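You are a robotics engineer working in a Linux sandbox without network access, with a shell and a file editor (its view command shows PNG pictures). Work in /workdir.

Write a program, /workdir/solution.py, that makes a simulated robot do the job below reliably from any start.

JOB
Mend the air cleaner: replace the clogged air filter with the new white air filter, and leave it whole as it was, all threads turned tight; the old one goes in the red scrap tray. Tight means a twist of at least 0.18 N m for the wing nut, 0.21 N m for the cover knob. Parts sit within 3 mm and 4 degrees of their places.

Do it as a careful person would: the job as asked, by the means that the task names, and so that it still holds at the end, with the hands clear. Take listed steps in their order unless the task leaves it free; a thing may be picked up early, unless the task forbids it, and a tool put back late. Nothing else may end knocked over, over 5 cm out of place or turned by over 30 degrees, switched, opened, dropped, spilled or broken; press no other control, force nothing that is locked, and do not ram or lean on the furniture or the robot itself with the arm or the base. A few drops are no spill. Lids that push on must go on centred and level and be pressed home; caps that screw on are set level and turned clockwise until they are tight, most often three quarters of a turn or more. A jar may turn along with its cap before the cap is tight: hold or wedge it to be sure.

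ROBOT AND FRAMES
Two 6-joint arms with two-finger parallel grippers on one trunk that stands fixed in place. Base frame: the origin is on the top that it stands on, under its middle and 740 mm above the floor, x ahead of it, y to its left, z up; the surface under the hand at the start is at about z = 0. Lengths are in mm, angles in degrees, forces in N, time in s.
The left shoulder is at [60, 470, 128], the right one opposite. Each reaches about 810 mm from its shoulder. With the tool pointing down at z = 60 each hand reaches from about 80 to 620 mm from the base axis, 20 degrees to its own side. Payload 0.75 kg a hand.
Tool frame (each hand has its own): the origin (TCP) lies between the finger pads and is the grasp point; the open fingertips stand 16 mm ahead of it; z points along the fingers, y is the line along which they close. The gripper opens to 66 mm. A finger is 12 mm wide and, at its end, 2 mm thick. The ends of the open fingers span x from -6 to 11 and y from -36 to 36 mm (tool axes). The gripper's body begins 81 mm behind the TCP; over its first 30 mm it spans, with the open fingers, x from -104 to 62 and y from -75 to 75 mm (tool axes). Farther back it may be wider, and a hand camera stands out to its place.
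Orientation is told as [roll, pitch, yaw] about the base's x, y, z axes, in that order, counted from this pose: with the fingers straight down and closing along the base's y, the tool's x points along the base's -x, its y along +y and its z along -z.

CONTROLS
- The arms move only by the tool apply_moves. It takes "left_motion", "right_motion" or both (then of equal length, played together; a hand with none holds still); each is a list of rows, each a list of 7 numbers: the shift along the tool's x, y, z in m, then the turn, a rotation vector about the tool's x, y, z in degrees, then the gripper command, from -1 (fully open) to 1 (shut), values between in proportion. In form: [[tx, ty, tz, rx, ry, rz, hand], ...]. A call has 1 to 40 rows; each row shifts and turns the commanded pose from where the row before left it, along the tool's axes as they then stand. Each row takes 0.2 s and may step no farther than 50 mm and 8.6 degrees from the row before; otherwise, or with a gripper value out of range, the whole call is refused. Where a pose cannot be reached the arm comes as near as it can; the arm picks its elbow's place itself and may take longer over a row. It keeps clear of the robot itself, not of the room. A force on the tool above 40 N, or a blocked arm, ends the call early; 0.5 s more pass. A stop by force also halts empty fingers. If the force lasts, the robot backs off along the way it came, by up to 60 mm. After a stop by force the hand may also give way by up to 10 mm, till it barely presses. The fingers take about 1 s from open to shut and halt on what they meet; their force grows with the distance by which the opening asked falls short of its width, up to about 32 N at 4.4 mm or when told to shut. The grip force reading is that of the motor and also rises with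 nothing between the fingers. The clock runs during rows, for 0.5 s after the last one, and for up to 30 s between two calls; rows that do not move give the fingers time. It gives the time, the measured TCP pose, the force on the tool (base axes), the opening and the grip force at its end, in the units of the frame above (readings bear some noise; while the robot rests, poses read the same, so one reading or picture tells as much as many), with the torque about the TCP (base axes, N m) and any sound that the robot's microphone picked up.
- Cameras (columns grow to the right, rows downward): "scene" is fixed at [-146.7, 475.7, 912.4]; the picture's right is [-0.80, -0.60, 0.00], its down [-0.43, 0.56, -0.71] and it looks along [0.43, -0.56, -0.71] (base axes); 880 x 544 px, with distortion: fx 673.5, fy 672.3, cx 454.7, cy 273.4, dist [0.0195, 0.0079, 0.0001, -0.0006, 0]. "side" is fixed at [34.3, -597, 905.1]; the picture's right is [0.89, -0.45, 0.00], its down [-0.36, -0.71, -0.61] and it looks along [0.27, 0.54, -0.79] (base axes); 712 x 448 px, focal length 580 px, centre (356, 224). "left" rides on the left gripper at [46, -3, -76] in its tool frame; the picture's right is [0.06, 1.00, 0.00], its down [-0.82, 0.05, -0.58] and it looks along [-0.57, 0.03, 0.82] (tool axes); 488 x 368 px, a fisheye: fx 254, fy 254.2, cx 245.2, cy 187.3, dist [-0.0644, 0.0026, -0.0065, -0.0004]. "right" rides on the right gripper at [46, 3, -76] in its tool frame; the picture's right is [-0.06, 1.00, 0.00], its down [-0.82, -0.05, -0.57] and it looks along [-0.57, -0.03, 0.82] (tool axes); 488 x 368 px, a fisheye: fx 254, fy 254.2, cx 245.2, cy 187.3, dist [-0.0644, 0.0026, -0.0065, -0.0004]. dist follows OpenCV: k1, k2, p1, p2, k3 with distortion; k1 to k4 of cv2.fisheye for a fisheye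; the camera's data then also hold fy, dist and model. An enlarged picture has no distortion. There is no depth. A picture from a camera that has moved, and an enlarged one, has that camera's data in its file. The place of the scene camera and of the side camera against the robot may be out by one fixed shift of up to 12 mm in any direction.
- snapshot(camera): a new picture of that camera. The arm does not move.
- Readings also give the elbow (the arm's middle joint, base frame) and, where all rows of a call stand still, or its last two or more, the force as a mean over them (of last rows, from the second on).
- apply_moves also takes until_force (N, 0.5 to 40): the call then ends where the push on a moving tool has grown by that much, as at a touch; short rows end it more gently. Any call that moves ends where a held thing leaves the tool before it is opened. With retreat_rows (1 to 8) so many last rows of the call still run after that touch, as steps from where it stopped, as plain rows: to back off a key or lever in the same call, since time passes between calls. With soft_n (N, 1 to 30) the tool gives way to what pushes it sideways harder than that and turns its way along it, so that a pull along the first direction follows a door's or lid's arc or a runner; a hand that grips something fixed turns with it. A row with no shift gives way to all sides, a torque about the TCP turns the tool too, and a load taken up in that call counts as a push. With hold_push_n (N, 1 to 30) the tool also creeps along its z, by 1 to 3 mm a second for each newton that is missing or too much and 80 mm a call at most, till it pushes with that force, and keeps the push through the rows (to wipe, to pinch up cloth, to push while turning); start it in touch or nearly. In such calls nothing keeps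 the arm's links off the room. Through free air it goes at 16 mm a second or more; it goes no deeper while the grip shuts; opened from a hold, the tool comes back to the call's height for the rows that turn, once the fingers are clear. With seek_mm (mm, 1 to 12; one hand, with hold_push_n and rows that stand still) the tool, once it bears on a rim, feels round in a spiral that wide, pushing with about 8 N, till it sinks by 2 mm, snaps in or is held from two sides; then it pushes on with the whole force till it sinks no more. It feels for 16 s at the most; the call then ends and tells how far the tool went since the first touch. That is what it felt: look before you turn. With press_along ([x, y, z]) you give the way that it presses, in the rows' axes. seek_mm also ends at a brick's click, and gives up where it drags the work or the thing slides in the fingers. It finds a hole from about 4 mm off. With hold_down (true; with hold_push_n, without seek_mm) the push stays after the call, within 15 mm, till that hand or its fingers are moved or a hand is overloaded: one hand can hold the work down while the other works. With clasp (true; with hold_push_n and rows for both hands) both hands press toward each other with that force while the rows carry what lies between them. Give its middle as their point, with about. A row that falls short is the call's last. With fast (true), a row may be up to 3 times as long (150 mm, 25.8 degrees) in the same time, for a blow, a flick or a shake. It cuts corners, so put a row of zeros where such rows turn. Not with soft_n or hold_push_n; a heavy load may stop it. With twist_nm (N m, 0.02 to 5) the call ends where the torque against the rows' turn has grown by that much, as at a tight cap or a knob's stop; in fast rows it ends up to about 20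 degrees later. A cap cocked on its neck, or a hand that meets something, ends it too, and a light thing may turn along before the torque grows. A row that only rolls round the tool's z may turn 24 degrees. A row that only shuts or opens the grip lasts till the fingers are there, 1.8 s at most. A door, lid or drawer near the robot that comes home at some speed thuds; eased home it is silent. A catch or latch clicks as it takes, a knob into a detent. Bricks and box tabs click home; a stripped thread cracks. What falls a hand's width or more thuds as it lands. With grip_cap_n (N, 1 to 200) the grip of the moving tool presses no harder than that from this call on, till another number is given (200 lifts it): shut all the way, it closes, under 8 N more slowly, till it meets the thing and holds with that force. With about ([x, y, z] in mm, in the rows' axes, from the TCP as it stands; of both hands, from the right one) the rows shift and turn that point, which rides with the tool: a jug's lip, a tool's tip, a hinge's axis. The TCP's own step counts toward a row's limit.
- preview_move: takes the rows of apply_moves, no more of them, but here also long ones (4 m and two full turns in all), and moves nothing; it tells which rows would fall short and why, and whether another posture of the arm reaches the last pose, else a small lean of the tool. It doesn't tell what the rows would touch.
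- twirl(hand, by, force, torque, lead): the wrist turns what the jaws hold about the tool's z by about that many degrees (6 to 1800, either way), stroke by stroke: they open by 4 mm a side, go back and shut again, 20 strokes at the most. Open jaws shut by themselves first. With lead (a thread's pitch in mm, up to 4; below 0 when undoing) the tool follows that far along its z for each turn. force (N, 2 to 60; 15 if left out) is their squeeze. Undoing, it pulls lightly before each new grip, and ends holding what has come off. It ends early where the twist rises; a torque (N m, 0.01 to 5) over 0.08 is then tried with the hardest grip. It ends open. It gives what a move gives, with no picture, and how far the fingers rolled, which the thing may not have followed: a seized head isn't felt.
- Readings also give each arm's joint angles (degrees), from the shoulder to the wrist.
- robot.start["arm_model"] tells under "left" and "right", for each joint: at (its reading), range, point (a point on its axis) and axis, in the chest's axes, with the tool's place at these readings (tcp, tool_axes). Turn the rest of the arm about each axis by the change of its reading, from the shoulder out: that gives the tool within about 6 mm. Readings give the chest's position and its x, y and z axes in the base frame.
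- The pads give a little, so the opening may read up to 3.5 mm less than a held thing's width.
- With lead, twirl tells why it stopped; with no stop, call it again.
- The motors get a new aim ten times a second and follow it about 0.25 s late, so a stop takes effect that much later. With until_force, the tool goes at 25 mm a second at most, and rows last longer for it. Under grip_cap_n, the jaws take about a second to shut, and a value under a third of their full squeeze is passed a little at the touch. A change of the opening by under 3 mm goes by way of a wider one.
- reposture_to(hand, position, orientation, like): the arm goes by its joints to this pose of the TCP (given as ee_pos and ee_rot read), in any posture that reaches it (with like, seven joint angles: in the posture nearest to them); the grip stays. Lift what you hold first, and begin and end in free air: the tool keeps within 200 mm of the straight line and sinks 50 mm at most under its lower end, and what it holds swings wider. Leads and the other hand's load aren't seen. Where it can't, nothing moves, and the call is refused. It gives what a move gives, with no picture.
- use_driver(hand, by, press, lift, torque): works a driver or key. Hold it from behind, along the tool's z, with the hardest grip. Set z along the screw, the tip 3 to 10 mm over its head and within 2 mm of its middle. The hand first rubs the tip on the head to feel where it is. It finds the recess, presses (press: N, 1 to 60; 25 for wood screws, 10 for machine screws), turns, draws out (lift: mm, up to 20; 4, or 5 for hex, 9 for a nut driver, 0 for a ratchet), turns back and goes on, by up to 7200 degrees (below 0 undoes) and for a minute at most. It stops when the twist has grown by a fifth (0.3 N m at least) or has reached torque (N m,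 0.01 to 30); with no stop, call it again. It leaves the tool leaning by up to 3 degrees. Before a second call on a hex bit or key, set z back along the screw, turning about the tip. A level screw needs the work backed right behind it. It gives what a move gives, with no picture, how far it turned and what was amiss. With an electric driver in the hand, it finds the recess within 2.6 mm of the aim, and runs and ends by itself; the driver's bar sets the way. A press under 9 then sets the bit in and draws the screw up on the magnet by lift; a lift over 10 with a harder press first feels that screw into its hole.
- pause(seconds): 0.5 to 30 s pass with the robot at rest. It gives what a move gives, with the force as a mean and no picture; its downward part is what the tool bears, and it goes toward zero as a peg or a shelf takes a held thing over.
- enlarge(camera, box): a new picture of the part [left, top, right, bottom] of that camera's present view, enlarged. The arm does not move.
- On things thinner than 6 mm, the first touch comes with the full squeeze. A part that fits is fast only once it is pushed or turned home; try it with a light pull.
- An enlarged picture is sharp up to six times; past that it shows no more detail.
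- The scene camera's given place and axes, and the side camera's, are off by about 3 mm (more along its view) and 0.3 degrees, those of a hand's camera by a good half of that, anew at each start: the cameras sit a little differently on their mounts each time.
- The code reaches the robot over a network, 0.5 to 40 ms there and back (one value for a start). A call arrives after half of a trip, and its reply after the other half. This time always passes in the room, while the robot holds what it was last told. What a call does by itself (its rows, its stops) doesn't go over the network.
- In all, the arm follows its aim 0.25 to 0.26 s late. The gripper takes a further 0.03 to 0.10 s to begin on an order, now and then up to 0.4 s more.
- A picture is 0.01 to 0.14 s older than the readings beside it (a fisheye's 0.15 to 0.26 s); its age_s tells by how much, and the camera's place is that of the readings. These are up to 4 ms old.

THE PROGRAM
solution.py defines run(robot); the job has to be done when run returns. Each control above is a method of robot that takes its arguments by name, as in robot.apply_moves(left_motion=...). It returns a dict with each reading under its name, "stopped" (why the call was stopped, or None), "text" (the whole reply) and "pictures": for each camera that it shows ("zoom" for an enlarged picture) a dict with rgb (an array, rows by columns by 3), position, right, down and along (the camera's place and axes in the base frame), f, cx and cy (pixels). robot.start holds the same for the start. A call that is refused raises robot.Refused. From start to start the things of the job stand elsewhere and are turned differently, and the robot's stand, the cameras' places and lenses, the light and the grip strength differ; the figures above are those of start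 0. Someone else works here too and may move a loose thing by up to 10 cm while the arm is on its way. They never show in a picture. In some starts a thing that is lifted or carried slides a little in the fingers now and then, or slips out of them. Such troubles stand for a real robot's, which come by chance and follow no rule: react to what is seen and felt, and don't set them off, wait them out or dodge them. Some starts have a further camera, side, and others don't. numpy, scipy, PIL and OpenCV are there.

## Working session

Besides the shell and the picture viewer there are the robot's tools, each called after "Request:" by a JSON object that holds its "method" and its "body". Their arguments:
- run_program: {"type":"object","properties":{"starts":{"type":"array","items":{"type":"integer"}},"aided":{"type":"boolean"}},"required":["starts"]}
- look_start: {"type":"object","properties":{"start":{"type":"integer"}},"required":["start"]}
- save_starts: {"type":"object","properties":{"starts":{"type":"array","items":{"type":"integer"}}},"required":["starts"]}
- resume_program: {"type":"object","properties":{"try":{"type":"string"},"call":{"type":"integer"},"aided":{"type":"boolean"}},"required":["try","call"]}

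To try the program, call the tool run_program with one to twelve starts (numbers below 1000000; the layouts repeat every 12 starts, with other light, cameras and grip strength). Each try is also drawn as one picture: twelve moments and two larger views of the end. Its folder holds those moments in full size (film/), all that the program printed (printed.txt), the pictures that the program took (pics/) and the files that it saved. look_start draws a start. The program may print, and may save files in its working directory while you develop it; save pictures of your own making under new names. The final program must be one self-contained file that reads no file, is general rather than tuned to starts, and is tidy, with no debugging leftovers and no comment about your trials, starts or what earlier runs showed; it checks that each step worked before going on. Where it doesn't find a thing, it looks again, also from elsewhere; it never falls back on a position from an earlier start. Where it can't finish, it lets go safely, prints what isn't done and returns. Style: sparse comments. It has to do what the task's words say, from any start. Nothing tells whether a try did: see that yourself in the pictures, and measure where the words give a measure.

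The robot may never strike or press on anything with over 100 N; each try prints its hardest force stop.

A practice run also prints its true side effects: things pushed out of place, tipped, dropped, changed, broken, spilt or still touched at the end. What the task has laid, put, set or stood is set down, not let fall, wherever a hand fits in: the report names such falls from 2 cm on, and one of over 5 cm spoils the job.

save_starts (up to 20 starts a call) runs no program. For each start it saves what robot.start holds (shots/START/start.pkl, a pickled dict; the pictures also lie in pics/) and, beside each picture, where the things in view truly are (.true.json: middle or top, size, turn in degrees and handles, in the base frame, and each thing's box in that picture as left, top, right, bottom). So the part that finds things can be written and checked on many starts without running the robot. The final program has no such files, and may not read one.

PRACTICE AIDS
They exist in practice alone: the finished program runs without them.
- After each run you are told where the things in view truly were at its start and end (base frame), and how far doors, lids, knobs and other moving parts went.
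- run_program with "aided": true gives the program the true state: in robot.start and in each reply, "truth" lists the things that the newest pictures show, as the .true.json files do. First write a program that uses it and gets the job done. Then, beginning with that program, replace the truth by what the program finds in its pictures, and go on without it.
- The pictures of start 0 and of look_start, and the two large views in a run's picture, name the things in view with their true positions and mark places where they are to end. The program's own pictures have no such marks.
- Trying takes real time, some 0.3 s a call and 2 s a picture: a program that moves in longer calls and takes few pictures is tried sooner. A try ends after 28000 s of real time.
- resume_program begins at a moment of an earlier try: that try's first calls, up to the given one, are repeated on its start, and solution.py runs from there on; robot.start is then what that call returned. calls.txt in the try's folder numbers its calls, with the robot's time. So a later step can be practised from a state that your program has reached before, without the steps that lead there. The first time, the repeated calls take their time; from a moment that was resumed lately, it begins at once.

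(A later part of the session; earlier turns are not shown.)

View /workdir/pics/m.png

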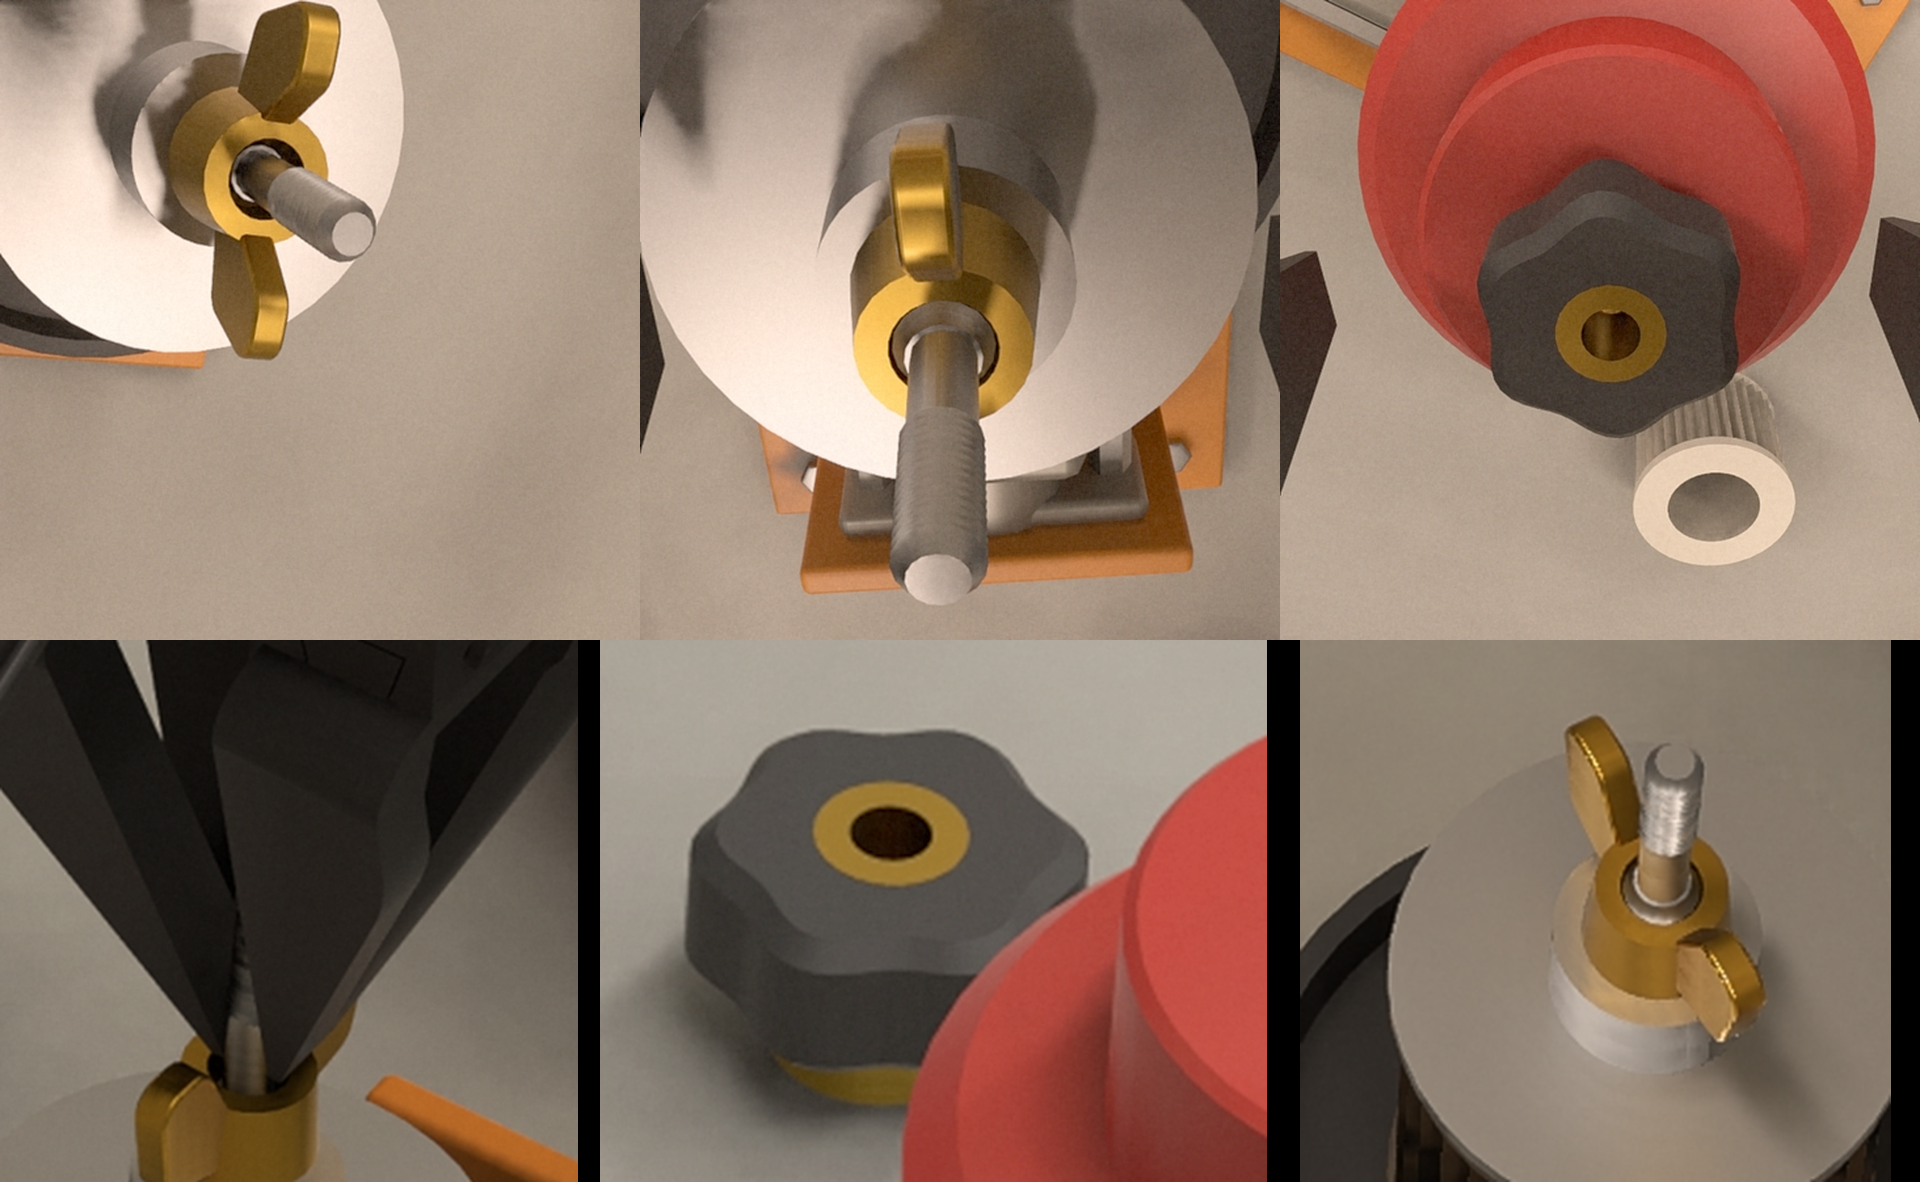

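```bash
cd /workdir; ls; ls src runs; cat src/a_geom.py src/b_models.py src/c_vision.py
```

```text
__pycache__
an1.py
ba.py
lib.py
mont.py
pics
rect.py
runs
shots
solution.py
src
start0
trk.py
runs:
002_start8
003_start0
004_start0
005_start0
006_start0
007_start0
008_start0
009_start1
009_start11
009_start2
009_start3
009_start6
009_start8
010_start2
010_start3
010_start6
010_start8

src:
a_geom.py
b_models.py
c_vision.py
"""Replace the filter of the air cleaner.

The hand cameras are matched against models of the cleaner and its parts. That tells where a hand truly is and
how a part sits in it, so each part can be brought onto the stud although the arm readings are off.
Lengths are in mm, angles in degrees, poses are 4 x 4 matrices.
"""
from collections import namedtuple
from dataclasses import dataclass, field

import cv2
import numpy as np
from scipy.ndimage import gaussian_filter1d
from scipy.spatial.transform import Rotation

UP = np.array([0.0, 0.0, 1.0])
DOWN = np.diag([-1.0, 1.0, -1.0])


class Failure(Exception):
    """The job cannot go on."""


class Lost(Exception):
    """The held part has left the fingers."""


# ---------------------------------------------------------------- geometry

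def norm(v):
    return np.linalg.norm(v, axis=-1)


def unit(v):
    return v / (norm(v)[..., None] + 1e-12)


def wrap(angle, period=360.0):
    return (angle + period / 2) % period - period / 2


def turn(vector):
    return Rotation.from_rotvec(vector, degrees=True).as_matrix()


def turn_vector(matrix):
    return Rotation.from_matrix(matrix).as_rotvec(degrees=True)


def swing(a, b):
    """The shortest turn that takes direction a to direction b."""
    axis = np.cross(a, b)
    return turn(unit(axis) * np.degrees(np.arctan2(norm(axis), a @ b)))


def bearing(v):
    return np.degrees(np.arctan2(v[1], v[0]))


def pose(position=(0, 0, 0), rotation=np.eye(3)):
    out = np.eye(4)
    out[:3, :3], out[:3, 3] = rotation, position
    return out


def upright(position, yaw=0.0):
    return pose(position, turn(UP * yaw))


def shifted(frame, shift):
    return pose(frame[:3, 3] + shift, frame[:3, :3])


def inverse(frame):
    return pose(-frame[:3, :3].T @ frame[:3, 3], frame[:3, :3].T)


def carry(frame, points):
    return np.asarray(points, float) @ frame[:3, :3].T + frame[:3, 3]


def tilt_of(frame):
    return np.degrees(np.arccos(min(1.0, abs(frame[2, 2]))))


# ---------------------------------------------------------------- models

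# Colour of a surface against its surroundings, as weights of red, green and blue.
ANY = np.zeros(3)
LIGHT = np.full(3, 1 / 3)
DARK = -LIGHT
RED = np.array([0.7, -0.7, 0.0])
ORANGE = np.array([0.7, 0.0, -0.7])
BRASS = np.array([0.3, 0.5, -0.8])

# A convex solid; later pieces hide earlier ones, and one without colour only hides.
Piece = namedtuple("Piece", "points colour")
# A circular edge on the piece of that level.
Ring = namedtuple("Ring", "level radius z colour")
Shape = namedtuple("Shape", "height pieces rings")


def revolve(*profile, n=60):
    angle = np.arange(n) * 2 * np.pi / n
    return np.vstack([np.c_[r * np.cos(angle), r * np.sin(angle), np.full(n, z)] for r, z in profile])


def block(xs, ys, zs):
    return np.array([(x, y, z) for x in xs for y in ys for z in zs], float)


def stack(base, *parts):
    """One shape made of a base and of (shape, pose) pairs that stand on it."""
    pieces, rings = list(base.pieces), list(base.rings)
    for shape, frame in parts:
        rings += [r._replace(level=r.level + len(pieces), z=r.z + frame[2, 3]) for r in shape.rings]
        pieces += [p._replace(points=carry(frame, p.points)) for p in shape.pieces]
    return Shape(base.height, pieces, rings)


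# ---------------------------------------------------------------- vision

def white_balance(rgb):
    """Channel gains that make the bench grey."""
    pixels = rgb[::3, ::3].reshape(-1, 3) + 1.0
    level = pixels.mean(1)
    pixels = pixels[(level >= np.percentile(level, 55)) & (level <= np.percentile(level, 97))]
    chroma = pixels / pixels.mean(1, keepdims=True)
    grey = np.median(chroma, 0)
    for _ in range(3):
        spread = np.abs(chroma - grey).max(1)
        grey = np.median(chroma[spread <= np.median(spread)], 0)
    return 1 / grey


def camera_pose(picture):
    u, _, v = np.linalg.svd(np.array([picture["right"], picture["down"], picture["along"]], float).T)
    return pose(picture["position"], u @ v)


class View:
    """A picture with its lens and the pose of its camera."""

    def __init__(self, picture, gains, frame):
        self.image = (picture["rgb"] * gains).astype(np.float32)
        self.frame = frame
        self.focal = np.array([picture["f"], picture.get("fy", picture["f"])])
        self.centre = np.array([picture["cx"], picture["cy"]]) - 0.5
        self.fisheye = picture.get("model") == "fisheye"
        self.dist = np.zeros(5)
        self.dist[:len(picture.get("dist", ()))] = picture.get("dist", ())
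        self.size = np.array(self.image.shape[1::-1])

    def project(self, points):
        local = carry(inverse(self.frame), points)
        k = self.dist
        if self.fisheye:
            radius = norm(local[..., :2]) + 1e-9
            t = np.minimum(np.arctan2(radius, local[..., 2]), 1.3)
            flat = local[..., :2] * (t * np.polyval([k[3], k[2], k[1], k[0], 1], t * t) / radius)[..., None]
        else:
            flat = local[..., :2] / np.maximum(local[..., 2:], 1.0)
            flat = flat * np.polyval([k[4], k[1], k[0], 1], np.minimum((flat ** 2).sum(-1), 1.0))[..., None]
        return np.clip(self.centre + self.focal * flat, -2e4, 2e4)

    def inside(self, pixels, margin=3):
        ok = ((pixels >= margin) & (pixels <= self.size - 1 - margin)).all(-1)
        return ok & (norm((pixels - self.centre) / self.focal) < 0.98) if self.fisheye else ok

    def pick(self, image, pixels):
        x, y = np.clip(np.rint(pixels), 0, self.size - 1).astype(int).T
        return image[y, x].T

    def sample(self, pixels, image=None):
        pixels = pixels.astype(np.float32)
        return cv2.remap(self.image if image is None else image, pixels[..., 0], pixels[..., 1], cv2.INTER_LINEAR,
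                         borderMode=cv2.BORDER_REPLICATE)

    def mask(self, solids, margin=7):
        """The pixels covered by convex solids."""
        out = np.zeros(self.size[::-1], np.uint8)
        for points in solids:
            hull = cv2.convexHull(np.rint(self.project(points)).astype(np.int32))
            cv2.fillConvexPoly(out, hull, 1)
            cv2.polylines(out, [hull], True, 1, margin)
        return out


def model_edges(view, shape, frame, hidden):
    """Visible edge samples of a shape: its own points, pixels, outward normals and colour of the inside."""
    found, hulls = [], []
    for level, piece in enumerate(shape.pieces):
        pixels = view.project(carry(frame, piece.points))
        order = cv2.convexHull(pixels.astype(np.float32), returnPoints=False)[:, 0]
        hulls.append(pixels[order])
        if piece.colour is None:
            continue
        order = np.r_[order, order[0]]
        sides = np.diff(pixels[order], axis=0)
        run = np.r_[0, np.cumsum(norm(sides))]
        at = np.arange(0, run[-1], max(4.0, run[-1] / 200))
        points = np.column_stack([np.interp(at, run, c) for c in piece.points[order].T])
        normals = unit(sides[np.searchsorted(run, at, "right") - 1])[:, ::-1] * [1, -1]
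        found.append((level, points, normals, piece.colour, True))
    for ring in shape.rings:
        span = ring.radius * view.focal[0] / norm(carry(frame, UP * ring.z) - view.frame[:3, 3])
        points = revolve((ring.radius, ring.z), n=int(np.clip(2 * span, 12, 120)))
        pixels = view.project(carry(frame, points))
        normals = unit(np.roll(pixels, -1, 0) - np.roll(pixels, 1, 0))[:, ::-1] * [1, -1]
        normals *= np.sign(((pixels - pixels.mean(0)) * normals).sum())
        found.append((ring.level, points, normals, ring.colour, False))
    out = []
    for level, points, normals, colour, is_outline in found:
        pixels = view.project(carry(frame, points))
        cover = np.zeros_like(hidden)
        for other, (piece, hull) in enumerate(zip(shape.pieces, hulls)):
            blends = is_outline and other < level and piece.colour is colour and colour is not ANY
            if other > level or blends:
                hull = np.rint(hull).astype(np.int32)
                cv2.fillConvexPoly(cover, hull, 1)
                cv2.polylines(cover, [hull], True, 1, 5)
        ok = view.inside(pixels, 5) & (view.pick(cover | hidden, pixels) == 0)
        out.append((points[ok], pixels[ok], normals[ok], np.tile(colour, (ok.sum(), 1))))
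    return [np.concatenate(column) for column in zip(*out)]


def nearest_edges(view, pixels, normals, colours, reach):
    """Offset and strength of the best matching picture edge along each normal."""
    steps = np.arange(-reach - 3, reach + 3.01, 0.5)
    line = pixels[:, None] + steps[None, :, None] * normals[:, None]
    along = (normals[:, ::-1] * [1, -1])[:, None]
    profile = sum(view.sample(line + k * along) for k in (-1.5, 0, 1.5)) / 3
    slope = 2 * gaussian_filter1d(profile, 1.6, axis=1, order=1)
    edge = np.where(colours.any(1)[:, None], -(slope * colours[:, None]).sum(2), norm(slope) / 1.7)
    peak = (edge >= np.roll(edge, 1, 1)) & (edge > np.roll(edge, -1, 1)) & (np.abs(steps) <= reach)
    score = np.where(peak, edge * (1 - 0.5 * (steps / reach) ** 2), -1)
    best, rows = np.clip(score.argmax(1), 1, len(steps) - 2), np.arange(len(pixels))
    a, b, c = (edge[rows, best + k] for k in (-1, 0, 1))
    return steps[best] + 0.25 * np.clip((a - c) / (a - 2 * b + c - 1e-9), -1, 1), np.where(score[rows, best] > 0, b, 0)


Match = namedtuple("Match", "frame quality count")


def fit(view, shape, guess, hidden=None, slack=(10, 10, 10, 4, 4, 6), reach=16):
    """The pose near guess at which the shape's edges lie on those of an enlarged picture.

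    slack tells how far the guess may be off along and about the shape's axes, reach the same in pixels.
    quality is the share of the visible edges that were met.
    """
    hidden = np.zeros(view.size[::-1], np.uint8) if hidden is None else hidden
    pivot = UP * shape.height * 0.75
    stiffness = np.diag(0.7 / np.square(slack))
    frame, total = guess, np.zeros(6)
    for span in [*np.geomspace(reach, 3, 2 + int(2 * np.log2(reach / 3))), 3]:
        points, pixels, normals, colours = model_edges(view, shape, frame, hidden)
        if len(points) < 15:
            return Match(guess, 0.0, 0)
        offset, strength = nearest_edges(view, pixels, normals, colours, span)
        pull = np.stack([((view.project(carry(frame, points + 0.1 * e)) - pixels) * normals).sum(1) * 10
                         for e in np.eye(3)], 1)
        jacobian = np.c_[pull, np.radians(np.cross(points - pivot, pull))]
        trust, miss = np.clip((strength - 1) / 4, 0, 1), offset
        for scale in np.geomspace(span / 2, span / 7, 6):
            weighted = jacobian.T * (trust / (1 + (miss / scale) ** 2) * (3 / span) ** 1.5)
            step = np.linalg.solve(weighted @ jacobian + stiffness, weighted @ offset - stiffness @ total)
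            miss = offset - jacobian @ step
        total += step
        frame = frame @ pose(pivot + step[:3], turn(step[3:])) @ pose(-pivot)
    met = (np.abs(miss) < 1.0) & (strength > 1.5)
    return Match(frame, met.mean(), int(met.sum()))
```

```bash
cd /workdir; cat lib.py; cat ba.py; cat mont.py
```

```text
import numpy as np, pickle
from scipy.spatial.transform import Rotation as Rot
np.set_printoptions(precision=2,suppress=True,linewidth=160)
DOWN=np.diag([-1.,1,-1])
def rpy2R(r): return Rot.from_euler('xyz',r,degrees=True).as_matrix()@DOWN
def R2rpy(R): return Rot.from_matrix(R@DOWN).as_euler('xyz',degrees=True)
def yawR(y): return rpy2R([0,0,y])
class Arm:
    def __init__(s,robot,side,cmd=None):
        s.r=robot; s.side=side; s.upd(robot.start); s.cp=s.p.copy(); s.cR=s.R.copy(); s.g=-1
    def upd(s,rep):
        s.rep=rep; k=s.side
        s.p=np.array(rep[k+'_ee_pos'],float); s.R=rpy2R(rep[k+'_ee_rot']); s.F=np.array(rep[k+'_force']); s.w=rep[k+'_gripper_width']; s.q=np.array(rep[k+'_joint angles'])
    def show(s,tag=''):
        r=s.rep;k=s.side
        print(tag,'t',r['t'],'p',s.p,'rpy',R2rpy(s.R),'cmd-p',s.cp-s.p,'F',s.F,'T',r[k+'_ft_torque'],'w',s.w,r[k+'_grasp_force'],'q',s.q,r['stopped'])
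    def rows(s,p,R,g=None,step=30,ang=7,n=None):
        g=s.g if g is None else g
        rv=Rot.from_matrix(s.cR.T@R).as_rotvec(degrees=True)
        n=n or int(max(1,np.ceil(np.linalg.norm(p-s.cp)/step),np.ceil(np.linalg.norm(rv)/ang)))
        out=[];Rc=s.cR.copy();d=(p-s.cp)/n;dR=Rot.from_rotvec(rv/n,degrees=True).as_matrix()
        for i in range(n):
            out.append([*(Rc.T@d/1000),*(rv/n),g]);Rc=Rc@dR
        return [[float(x) for x in r] for r in out]
    def cmd(s,p=None,R=None,g=None,step=30,ang=7,n=None,still=0,**kw):
        p=s.cp if p is None else np.array(p,float); R=s.cR if R is None else R
        rows=s.rows(p,R,g,step,ang,n)
        if g is not None: s.g=g
        rows+=[[0,0,0,0,0,0,s.g]]*still
        rep=s.r.apply_moves(**{s.side+'_motion':rows},**kw)
        s.cp=p.copy();s.cR=R.copy();s.upd(rep);return rep
import json, cv2
from PIL import Image
def loadpic(path):
    d=json.load(open(path[:-4]+'.json')); d={k:(np.array(v) if isinstance(v,list) else v) for k,v in d.items()}
    d['rgb']=np.array(Image.open(path).convert('RGB')); return d
class Cam:
    def __init__(s,pic):
        s.rgb=pic['rgb']; s.p=np.array(pic['position'],float)
        R=np.array([pic['right'],pic['down'],pic['along']],float).T
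        u,_,v=np.linalg.svd(R); s.R=u@v
        s.f=pic['f'];s.fy=pic.get('fy',s.f);s.cx=pic['cx'];s.cy=pic['cy'];s.model=pic.get('model');s.dist=np.array(pic.get('dist',[0]*5),float)
    def proj(s,P):
        c=(np.asarray(P,float)-s.p)@s.R
        if s.model=='fisheye':
            r=np.hypot(c[...,0],c[...,1])+1e-9;th=np.arctan2(r,c[...,2]);k=s.dist
            td=th*(1+k[0]*th**2+k[1]*th**4+k[2]*th**6+k[3]*th**8);x=c[...,0]*td/r;y=c[...,1]*td/r
        else:
            x=c[...,0]/c[...,2];y=c[...,1]/c[...,2]
            if s.model=='radial':
                k=s.dist;r2=x*x+y*y;g=1+k[0]*r2+k[1]*r2**2+k[4]*r2**3
                x,y=x*g+2*k[2]*x*y+k[3]*(r2+2*x*x),y*g+k[2]*(r2+2*y*y)+2*k[3]*x*y
        return np.stack([s.cx+s.f*x,s.cy+s.fy*y],-1)
    def ray(s,uv):
        uv=np.asarray(uv,float);sh=uv.shape[:-1];K=np.array([[s.f,0,s.cx],[0,s.fy,s.cy],[0,0,1]]);q=uv.reshape(-1,1,2)
        if s.model=='fisheye': n=cv2.fisheye.undistortPoints(q,K,s.dist[:4])
        else: n=cv2.undistortPoints(q,K,s.dist if s.model else None)
        d=np.concatenate([n.reshape(-1,2),np.ones((len(q),1))],1)@s.R.T
        return (d/np.linalg.norm(d,axis=1,keepdims=True)).reshape(*sh,3)
    def onz(s,uv,z):
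        d=s.ray(uv);return s.p+d*((z-s.p[2])/d[...,2:3])
def truth(rep,*names):
    for t in rep.get('truth',[]):
        if any(n in t['name'] for n in names): print('    TRUE',t['name'],t.get('centre'),'size',t['size'],'yaw',t['yaw'],'tilt',t.get('tilt'),t.get('foot_top_z'),{k:v for k,v in t.items() if k not in('name','centre','size','yaw','tilt','foot_top_z')})
def extra(rep):
    std=('ee_pos','ee_rot','_force','torque','_width','joint','elbow','chest','mean force')
    for l in rep['text'].split('\n'):
        if not any(x in l.split(':')[0] for x in std) and not l.startswith('t:'): print('    >',l)
def zoom(robot,name,P,mm,cam=None):
    c=Cam(cam or robot.start['pictures'][name]); uv=c.proj(P); h=mm*c.f/np.linalg.norm(np.array(P)-c.p)
    H,W=c.rgb.shape[:2]; w=h*W/H
    return robot.enlarge(camera=name,box=[int(max(0,uv[0]-w)),int(max(0,uv[1]-h)),int(min(W,uv[0]+w)),int(min(H,uv[1]+h))])
def settle(a,p,R=None,tol=0.6,n=6,**kw):
    p=np.array(p,float); R=a.cR if R is None else R
    a.cmd(p+getattr(a,'bias',0),R,**kw)
    for i in range(n):
        e=p-a.p
        if np.abs(e).max()<tol: break
        a.cmd(a.cp+e)
    a.bias=a.cp-p
def gw(w): return float(np.clip(1-2*w/66,-1,1))
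def roll_rows(deg,g,dz=0):
    n=int(np.ceil(abs(deg)/23.9)); return [[0,0,dz/n/1000,0,0,deg/n,g]]*n
def play(a,rows,**kw):
    rep=a.r.apply_moves(**{a.side+'_motion':[[float(x) for x in r] for r in rows]},**kw)
    for r in rows:
        a.cp=a.cp+a.cR@np.array(r[:3])*1000; a.cR=a.cR@Rot.from_rotvec(r[3:6],degrees=True).as_matrix()
    a.g=rows[-1][6]; a.upd(rep); return rep
def Z(g): return [[0,0,0,0,0,0,g]]
def touch(a,d,f=4):
    p0=a.cp.copy(); d=np.array(d,float); r=a.cmd(p0+d,step=4,until_force=f)
    if r['stopped']:
        u=d/np.linalg.norm(d); a.cp=p0+u*((a.p-p0)@u)
    a.bias=np.zeros(3)
    return r
from trk import *
from scipy.optimize import least_squares
import sys
PAR=dict(bx=50,by0=-118,by1=72,bz=5,dr=45.5,dz=80,dri=42,cr=39.5,cz=136.5,kr=6.1,kh=3.2,pr=28,pz=124,hr=4,tr=25,sr=3,nr=6.9,nz=145,nh=4.3,tipz=174,tipr=1.8,br=11)
WARM=np.array([.7,0,-.7]);LUM=np.ones(3)/3;ANY=np.zeros(3)
def model(p,c,state):
    F=[]
    def add(name,g,mix,occ=True): F.append((name,*g,np.tile(mix,(len(g[0]),1)),np.full(len(g[0]),occ)))
    X,Y0,Y1=p['bx'],p['by0'],p['by1']
    for a,b,o in (((X,Y0),(X,Y1),(1,0)),((-X,Y0),(-X,Y1),(-1,0)),((-X,Y0),(X,Y0),(0,-1)),((-X,Y1),(X,Y1),(0,1))):
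        z=0 if (c[:2]-a)@o>0 else p['bz']
        add('base',line([*a,z],[*b,z],[*o,0],60 if o[0] else 32),WARM)
    g=circle(p['dr'],p['dz']); m=g[2][:,:2]@c[:2]<45.5+3
    add('dish',[x[m] for x in g],-LUM)
    if state in('knob','cover'):
        g=circle(p['cr'],p['cz']); m=g[2][:,:2]@c[:2]<39.5
        add('cover',[x[m] for x in g],np.array([.7,-.7,0]),False)
    if state=='knob':
        add('kr',circle(p['kr'],181,30),WARM,False)
    if state=='nut':
        g=circle(p['pr'],p['pz']); m=g[2][:,:2]@c[:2]<28+5
        add('plate',[x[m] for x in g],ANY,False)
    if state!='knob':
        u=c[:2]/np.linalg.norm(c[:2]);al=np.arccos(3/np.linalg.norm(c[:2]))
        for sg in (1,-1):
            d=np.cos(al)*u+sg*np.sin(al)*np.array([-u[1],u[0]])
            add('stud',line([*d*p['sr'],162],[*d*p['sr'],171],[*d,0],10),ANY,False)
        add('tip',circle(p['tipr'],p['tipz'],16),ANY,False)
    return [np.concatenate([[f[0]]*len(f[1]) for f in F])]+[np.concatenate([f[k] for f in F]) for k in range(1,6)]
def hidden(c,P,state,name):
    h=hid_box(c,P,[-37,-104,0],[37,-93,64])|hid_box(c,P,[-28,-93,10],[28,-30,58])&(name=='base')|hid_cyl(c,P,47,66,81)&(name=='base')|hid_cyl(c,P,25,0,70)&(name=='base')
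    if state in('knob','cover'): h|=hid_cyl(c,P,40.5,80,140)|hid_cyl(c,P,27,80,160)
    else: h|=hid_cyl(c,P,29.5,80,126)
    return h
def posed(c0,x):
    c=Cam.__new__(Cam);c.__dict__.update(c0.__dict__);dR=Rot.from_rotvec(x[3:],degrees=True).as_matrix();piv=np.array([0,0,170.])
    c.R=dR@c0.R;c.p=piv+dR@(c0.p-piv)+x[:3];return c
def observe(c,img,p,state,rng):
    name,P,T,N,mix,occ=model(p,c.p,state)
    uv=c.proj(P);t=c.proj(P+.1*T)-uv;t/=np.linalg.norm(t,axis=1,keepdims=True);n=t[:,::-1]*[1,-1]
    n*=np.sign(((c.proj(P+.1*N)-uv)*n).sum(1))[:,None]
    H,W=img.shape[:2]
    ok=~(hidden(c.p,P,state,name)&occ)&(uv>4).all(1)&(uv<[W-5,H-5]).all(1)
    s,e=search(img,uv,n,rng,mix); ok&=e>1.5
    return ok,uv+s[:,None]*n,n,name,c.p.copy(),np.clip(e/5,0,1)
def resid(c,p,state,ob):
    ok,q,n,name,cp,w=ob; P=model(p,cp,state)[1]
    return (((c.proj(P)-q)*n).sum(1)*w)[ok]
def load(f,C,state,g):
    c=Cam(loadpic(f)); c.p=c.p-[*C,0]; c.cx-=OFF;c.cy-=OFF
    return dict(f=f,c0=c,img=(c.rgb*g).astype(np.float32),state=state,x=np.zeros(6))
OFF=0.5
def fit(v,p,rngs=(30,20,12,8,5,3,3)):
    for rng in rngs:
        ob=observe(posed(v['c0'],v['x']),v['img'],p,v['state'],rng)
        v['x']=least_squares(lambda x:np.r_[resid(posed(v['c0'],x),p,v['state'],ob),x*.01],v['x'],loss='cauchy',f_scale=rng/8,diff_step=None).x
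    v['ob']=ob; v['r']=resid(posed(v['c0'],v['x']),p,v['state'],ob)
def draw(v,p):
    c=posed(v['c0'],v['x']);im=cv2.resize(c.rgb,None,fx=2,fy=2,interpolation=cv2.INTER_CUBIC);ok=v['ob'][0]
    uv=c.proj(model(p,v['ob'][4],v['state'])[1])[ok]
    for u,r in zip(uv,v['r']): cv2.circle(im,(int((u[0]*2+.5)*8),int((u[1]*2+.5)*8)),12,(0,255,0) if abs(r)<.7 else (0,0,255),-1,cv2.LINE_AA,3)
    return im
if __name__=='__main__':
    g={k:gains(loadpic(f'shots/0/pics/000_{k}.png')['rgb']) for k in('right','scene','side')};print(g)
    V=[load(f'runs/007_start0/pics/{n:03d}_zoom.png',(260,-280),s,g[k]) for n,s,k in [(9,'knob','right'),(11,'knob','right'),(13,'knob','right'),(16,'knob','right'),(18,'knob','right'),(79,'cover','right'),(119,'nut','right'),(128,'nut','right'),(57,'cover','scene'),(58,'cover','side'),(109,'nut','scene'),(110,'nut','side')]]
    p=dict(PAR)
    for v in V:
        if v['c0'].f>1000:
            v['x'][:3]=0
        fit(v,p,(50,40,30,20,12,8,5,3) if v['c0'].f>1000 else (20,12,8,5,3))
    free=['bx','by0','by1','bz','dr','dz','cz','kr','pr','pz','sr','tipz','tipr','cr']
    for rng in (6,4,3,2):
        obs=[observe(posed(v['c0'],v['x']),v['img'],p,v['state'],rng*(2 if v['c0'].f>1000 else 1)) for v in V]
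        def fun(z):
            q=dict(p);q.update(zip(free,z))
            return np.concatenate([resid(posed(v['c0'],z[len(free)+6*i:][:6]),q,v['state'],obs[i]) for i,v in enumerate(V)]+[[(q['bx']-50)*30]]+[(z[:len(free)]-[PAR[k] for k in free])*.1]+[z[len(free)+6*i+3:][:3]*(5 if v['c0'].f>1000 else 0) for i,v in enumerate(V)])
        z=least_squares(fun,np.r_[[p[k] for k in free],np.concatenate([v['x'] for v in V])],loss='cauchy',f_scale=.4,max_nfev=12).x
        p.update(zip(free,z))
        for i,v in enumerate(V): v['x']=z[len(free)+6*i:][:6]
        print({k:round(float(p[k]),2) for k in free})
    for v in V:
        fit(v,p,(3,)); print(v['f'][-12:],v['x'],len(v['r']),np.median(np.abs(v['r'])).round(2))
    ims=[cv2.resize(draw(V[i],p),(int(640*V[i]['img'].shape[1]/V[i]['img'].shape[0]),640),interpolation=cv2.INTER_AREA) for i in (0,5,6,10,7)]
    Image.fromarray(np.vstack([np.hstack(ims[:3]),np.pad(np.hstack(ims[3:]),((0,0),(0,1920-sum(i.shape[1] for i in ims[3:])),(0,0)))])).save('pics/m.png')
import sys
from PIL import Image, ImageDraw
def mont(files,out,cols=3,h=None):
    ims=[Image.open(f).convert('RGB') for f in files]
    if h: ims=[i.resize((int(i.width*h/i.height),h),Image.LANCZOS) for i in ims]
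    w=max(i.width for i in ims);hh=max(i.height for i in ims)
    cols=min(cols,len(ims))
    W=Image.new('RGB',(w*cols,hh*((len(ims)+cols-1)//cols)))
    for j,i in enumerate(ims):
        ImageDraw.Draw(i).text((3,3),'/'.join(files[j].split('/')[-3::2])[-32:],fill=(255,255,0))
        W.paste(i,((j%cols)*w,(j//cols)*hh))
    W.save(out)
if __name__=='__main__':
    mont(sys.argv[3:],'/workdir/pics/m.png',int(sys.argv[1]),int(sys.argv[2]) or None)
```

```bash
cd /workdir; cat solution.py; cat shots/0/pics/000_scene.true.json | head -c 3500; ls runs/007_start0/pics | head -100; ls runs/008_start0/pics
```

```text
import sys,time; sys.path.insert(0,'/workdir')
from lib import *
def run(robot):
    T={t['name']:t for t in robot.start['truth']}; C=np.array(T['air cleaner cover']['centre'])*[1,1,0]; U=np.array([0,0,1.])
    side='right' if C[1]<0 else 'left'; S=np.array([60,-470 if side=='right' else 470,0])
    a=Arm(robot,side); az=np.degrees(np.arctan2(*(C-S)[1::-1])); D=[]; t0=time.time()
    def look(tag):
        p0=a.p.copy(); a.upd(robot.pause(seconds=0.7))
        r=robot.enlarge(camera=side,box=[120,0,370,250]); D.append(dict(tag=tag,pic=r['pictures']['zoom'],p=a.p,R=a.R,q=a.q,w=a.w,C=C,side=side,cp=a.cp,cR=a.cR,creep=a.p-p0))
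    u=(C-S)/np.linalg.norm(C-S); v=np.cross(U,u)
    y0=az
    a.cmd(C-u*60+U*250,yawR(az)); a.cmd(C+U*235,yawR(y0)); look('first')
    if abs(C[1]+130)<1:
        for n in('scene','side'): robot.snapshot(camera=n)
    for d in (-120,120,0):
        play(a,roll_rows(((R2rpy(a.cR)[2]-az+180)%360-180)-d,-1)); look('yaw')
    a.cmd(C+U*205); look('low')
    for t in ([5,0],[-5,0],[0,5],[0,-5]):
        a.cmd(C+U*215,Rot.from_rotvec(t[0]*u+t[1]*v,degrees=True).as_matrix()@yawR(y0)); look('tilt')
    a.cmd(C+U*235,yawR(y0)); look('again')
    for o in (-u*110,-u*90+v*110,-u*90-v*110):
        a.cmd(C+o+U*(220 if np.linalg.norm(o)<200 else 90),yawR(np.degrees(np.arctan2(-o[1],-o[0])))); look('off')
    a.cmd(C+U*235,yawR(y0)); look('again')
    pickle.dump(D,open('D.pkl','wb'))
{"time_s": 0.0, "things": [{"name": "white air filter", "centre": [373.0, -188.0, 25.0], "size": [54.0, 54.0, 50.0], "yaw": 41.0, "tilt": 0, "foot_top_z": [0.0, 50.0], "box": [433, 270, 463, 311]}, {"name": "air cleaner cover", "centre": [260.0, -280.0, 116.0], "size": [79.0, 79.0, 88.0], "yaw": -90.0, "tilt": 0, "foot_top_z": [72.0, 160.0], "box": [508, 225, 557, 285]}, {"name": "cover knob", "centre": [260.0, -280.0, 170.0], "size": [32.0, 28.0, 21.0], "yaw": -90.0, "tilt": 0, "foot_top_z": [160.0, 181.0], "box": [525, 218, 545, 237]}, {"name": "red scrap tray", "top": [280.0, 100.0, 4.0], "size": [140.0, 110.0], "yaw": -90.0}, {"name": "beige paver", "centre": [520.0, -530.0, 12.0], "size": [82.0, 40.0, 24.0], "yaw": -82.0, "tilt": 0, "foot_top_z": [0.0, 24.0], "box": [473, 160, 506, 192]}]}000_left.json
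000_left.png
000_right.json
000_right.png
000_scene.json
000_scene.png
000_side.json
000_side.png
009_zoom.json
009_zoom.png
011_zoom.json
011_zoom.png
013_zoom.json
013_zoom.png
016_zoom.json
016_zoom.png
018_zoom.json
018_zoom.png
048_zoom.json
048_zoom.png
057_zoom.json
057_zoom.png
058_zoom.json
058_zoom.png
062_zoom.json
062_zoom.png
064_zoom.json
064_zoom.png
067_zoom.json
067_zoom.png
070_zoom.json
070_zoom.png
079_zoom.json
079_zoom.png
082_zoom.json
082_zoom.png
084_zoom.json
084_zoom.png
086_zoom.json
086_zoom.png
087_zoom.json
087_zoom.png
090_zoom.json
090_zoom.png
091_zoom.json
091_zoom.png
109_zoom.json
109_zoom.png
110_zoom.json
110_zoom.png
119_zoom.json
119_zoom.png
128_zoom.json
128_zoom.png
129_zoom.json
129_zoom.png
140_zoom.json
140_zoom.png
143_zoom.json
143_zoom.png
168_zoom.json
168_zoom.png
169_zoom.json
169_zoom.png
170_zoom.json
170_zoom.png
187_zoom.json
187_zoom.png
190_zoom.json
190_zoom.png
```

View /workdir/start0/pics/000_scene.png

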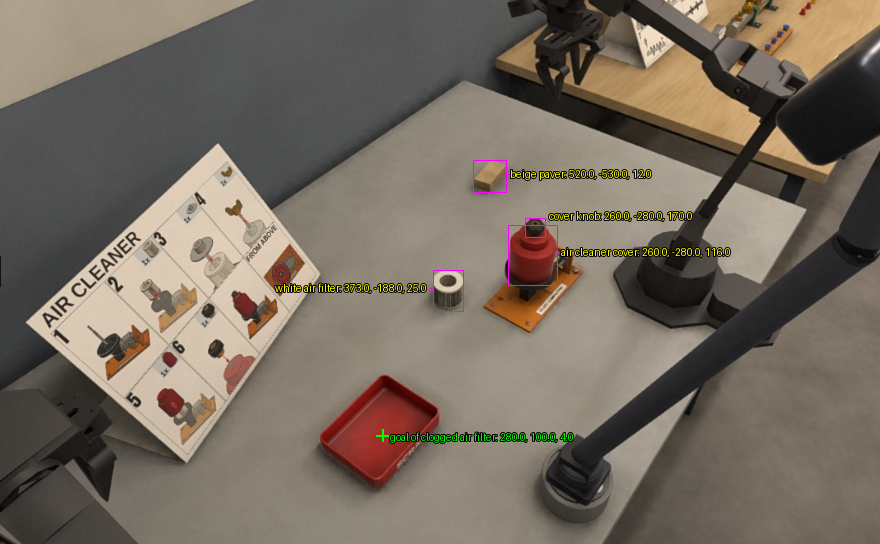

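```bash
cd /workdir; P=runs/007_start0/pics; python3 mont.py 4 400 $P/009_zoom.png $P/067_zoom.png $P/079_zoom.png $P/087_zoom.png $P/119_zoom.png $P/128_zoom.png runs/008_start0/pics/129_zoom.png runs/008_start0/pics/140_zoom.png
```

```text
(no output)
```

View /workdir/pics/m.png

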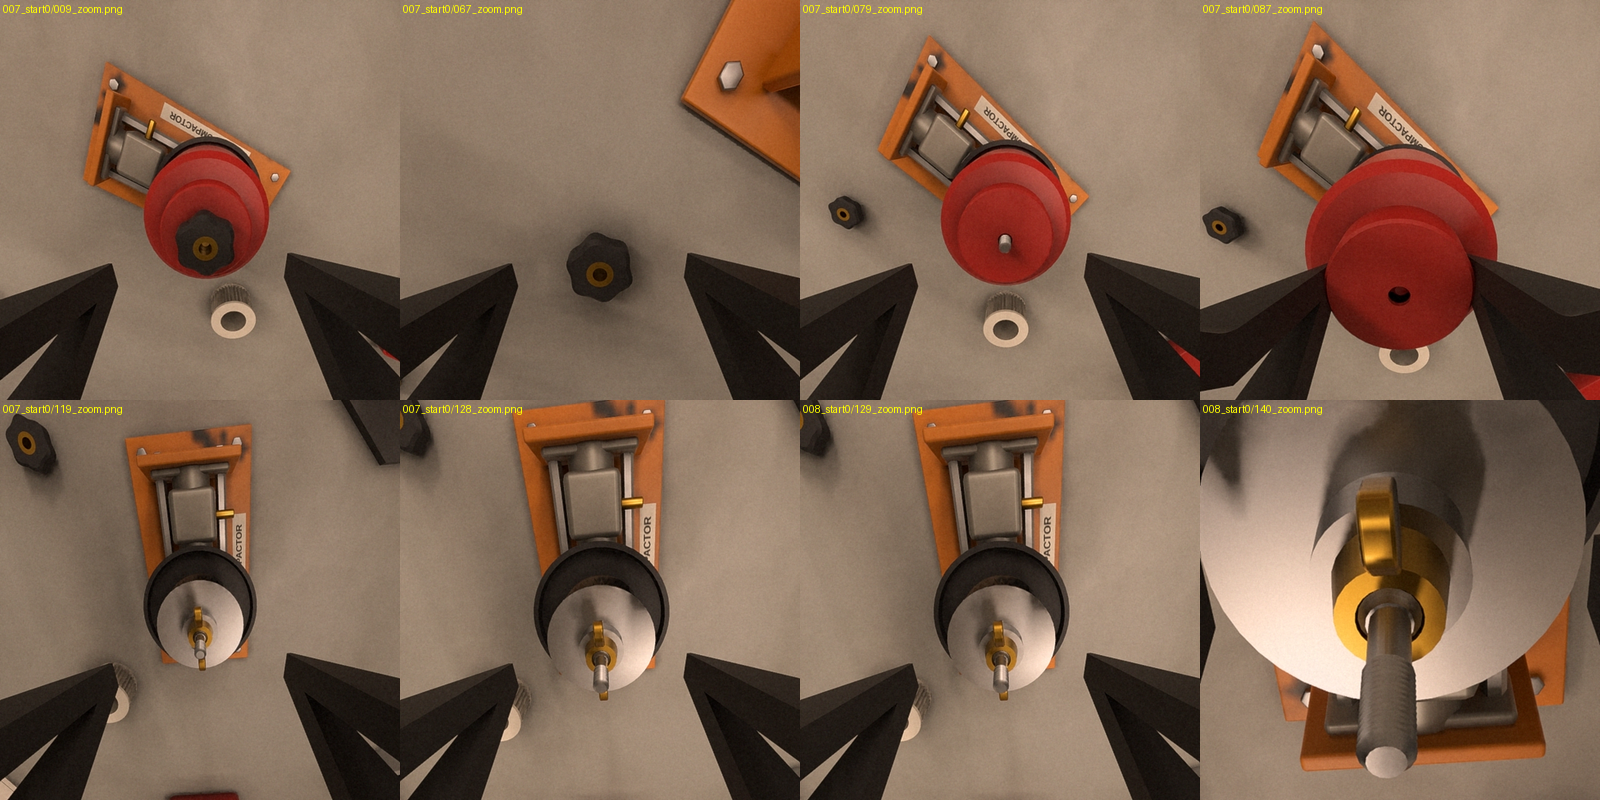

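```bash
cd /workdir; ls runs/004_start0/pics runs/006_start0/pics runs/003_start0/pics runs/005_start0/pics| grep png | tr '\n' ' '; python3 - <<'E'
from PIL import Image
P='runs/007_start0/pics/'
a=Image.open(P+'067_zoom.png').crop((184,266,304,386)).resize((480,480),Image.BICUBIC)
b=Image.open(P+'018_zoom.png').resize((480,480),Image.BICUBIC)
c=Image.open(P+'110_zoom.png'); print(c.size)
d=Image.open(P+'109_zoom.png'); print(d.size)
W=Image.new('RGB',(1920,480))
W.paste(a,(0,0));W.paste(b,(480,0))
def mid(i): 
    w,h=i.size; return i.crop((w//2-h//2,0,w//2+h//2,h)).resize((480,480),Image.BICUBIC)
W.paste(mid(c),(960,0));W.paste(mid(d),(1440,0))
W=W.point(lambda v:int(255*(v/255)**.7))
W.save('pics/m.png')
E
```

```text
000_left.png 000_right.png 000_scene.png 000_side.png 047_right.png 049_right.png 050_zoom.png 051_zoom.png 000_left.png 000_right.png 000_scene.png 000_side.png 003_zoom.png 005_zoom.png 006_zoom.png 009_zoom.png 012_zoom.png 015_zoom.png 018_zoom.png 021_zoom.png 024_zoom.png 027_zoom.png 029_zoom.png 030_zoom.png (712, 448)
(880, 542)
```

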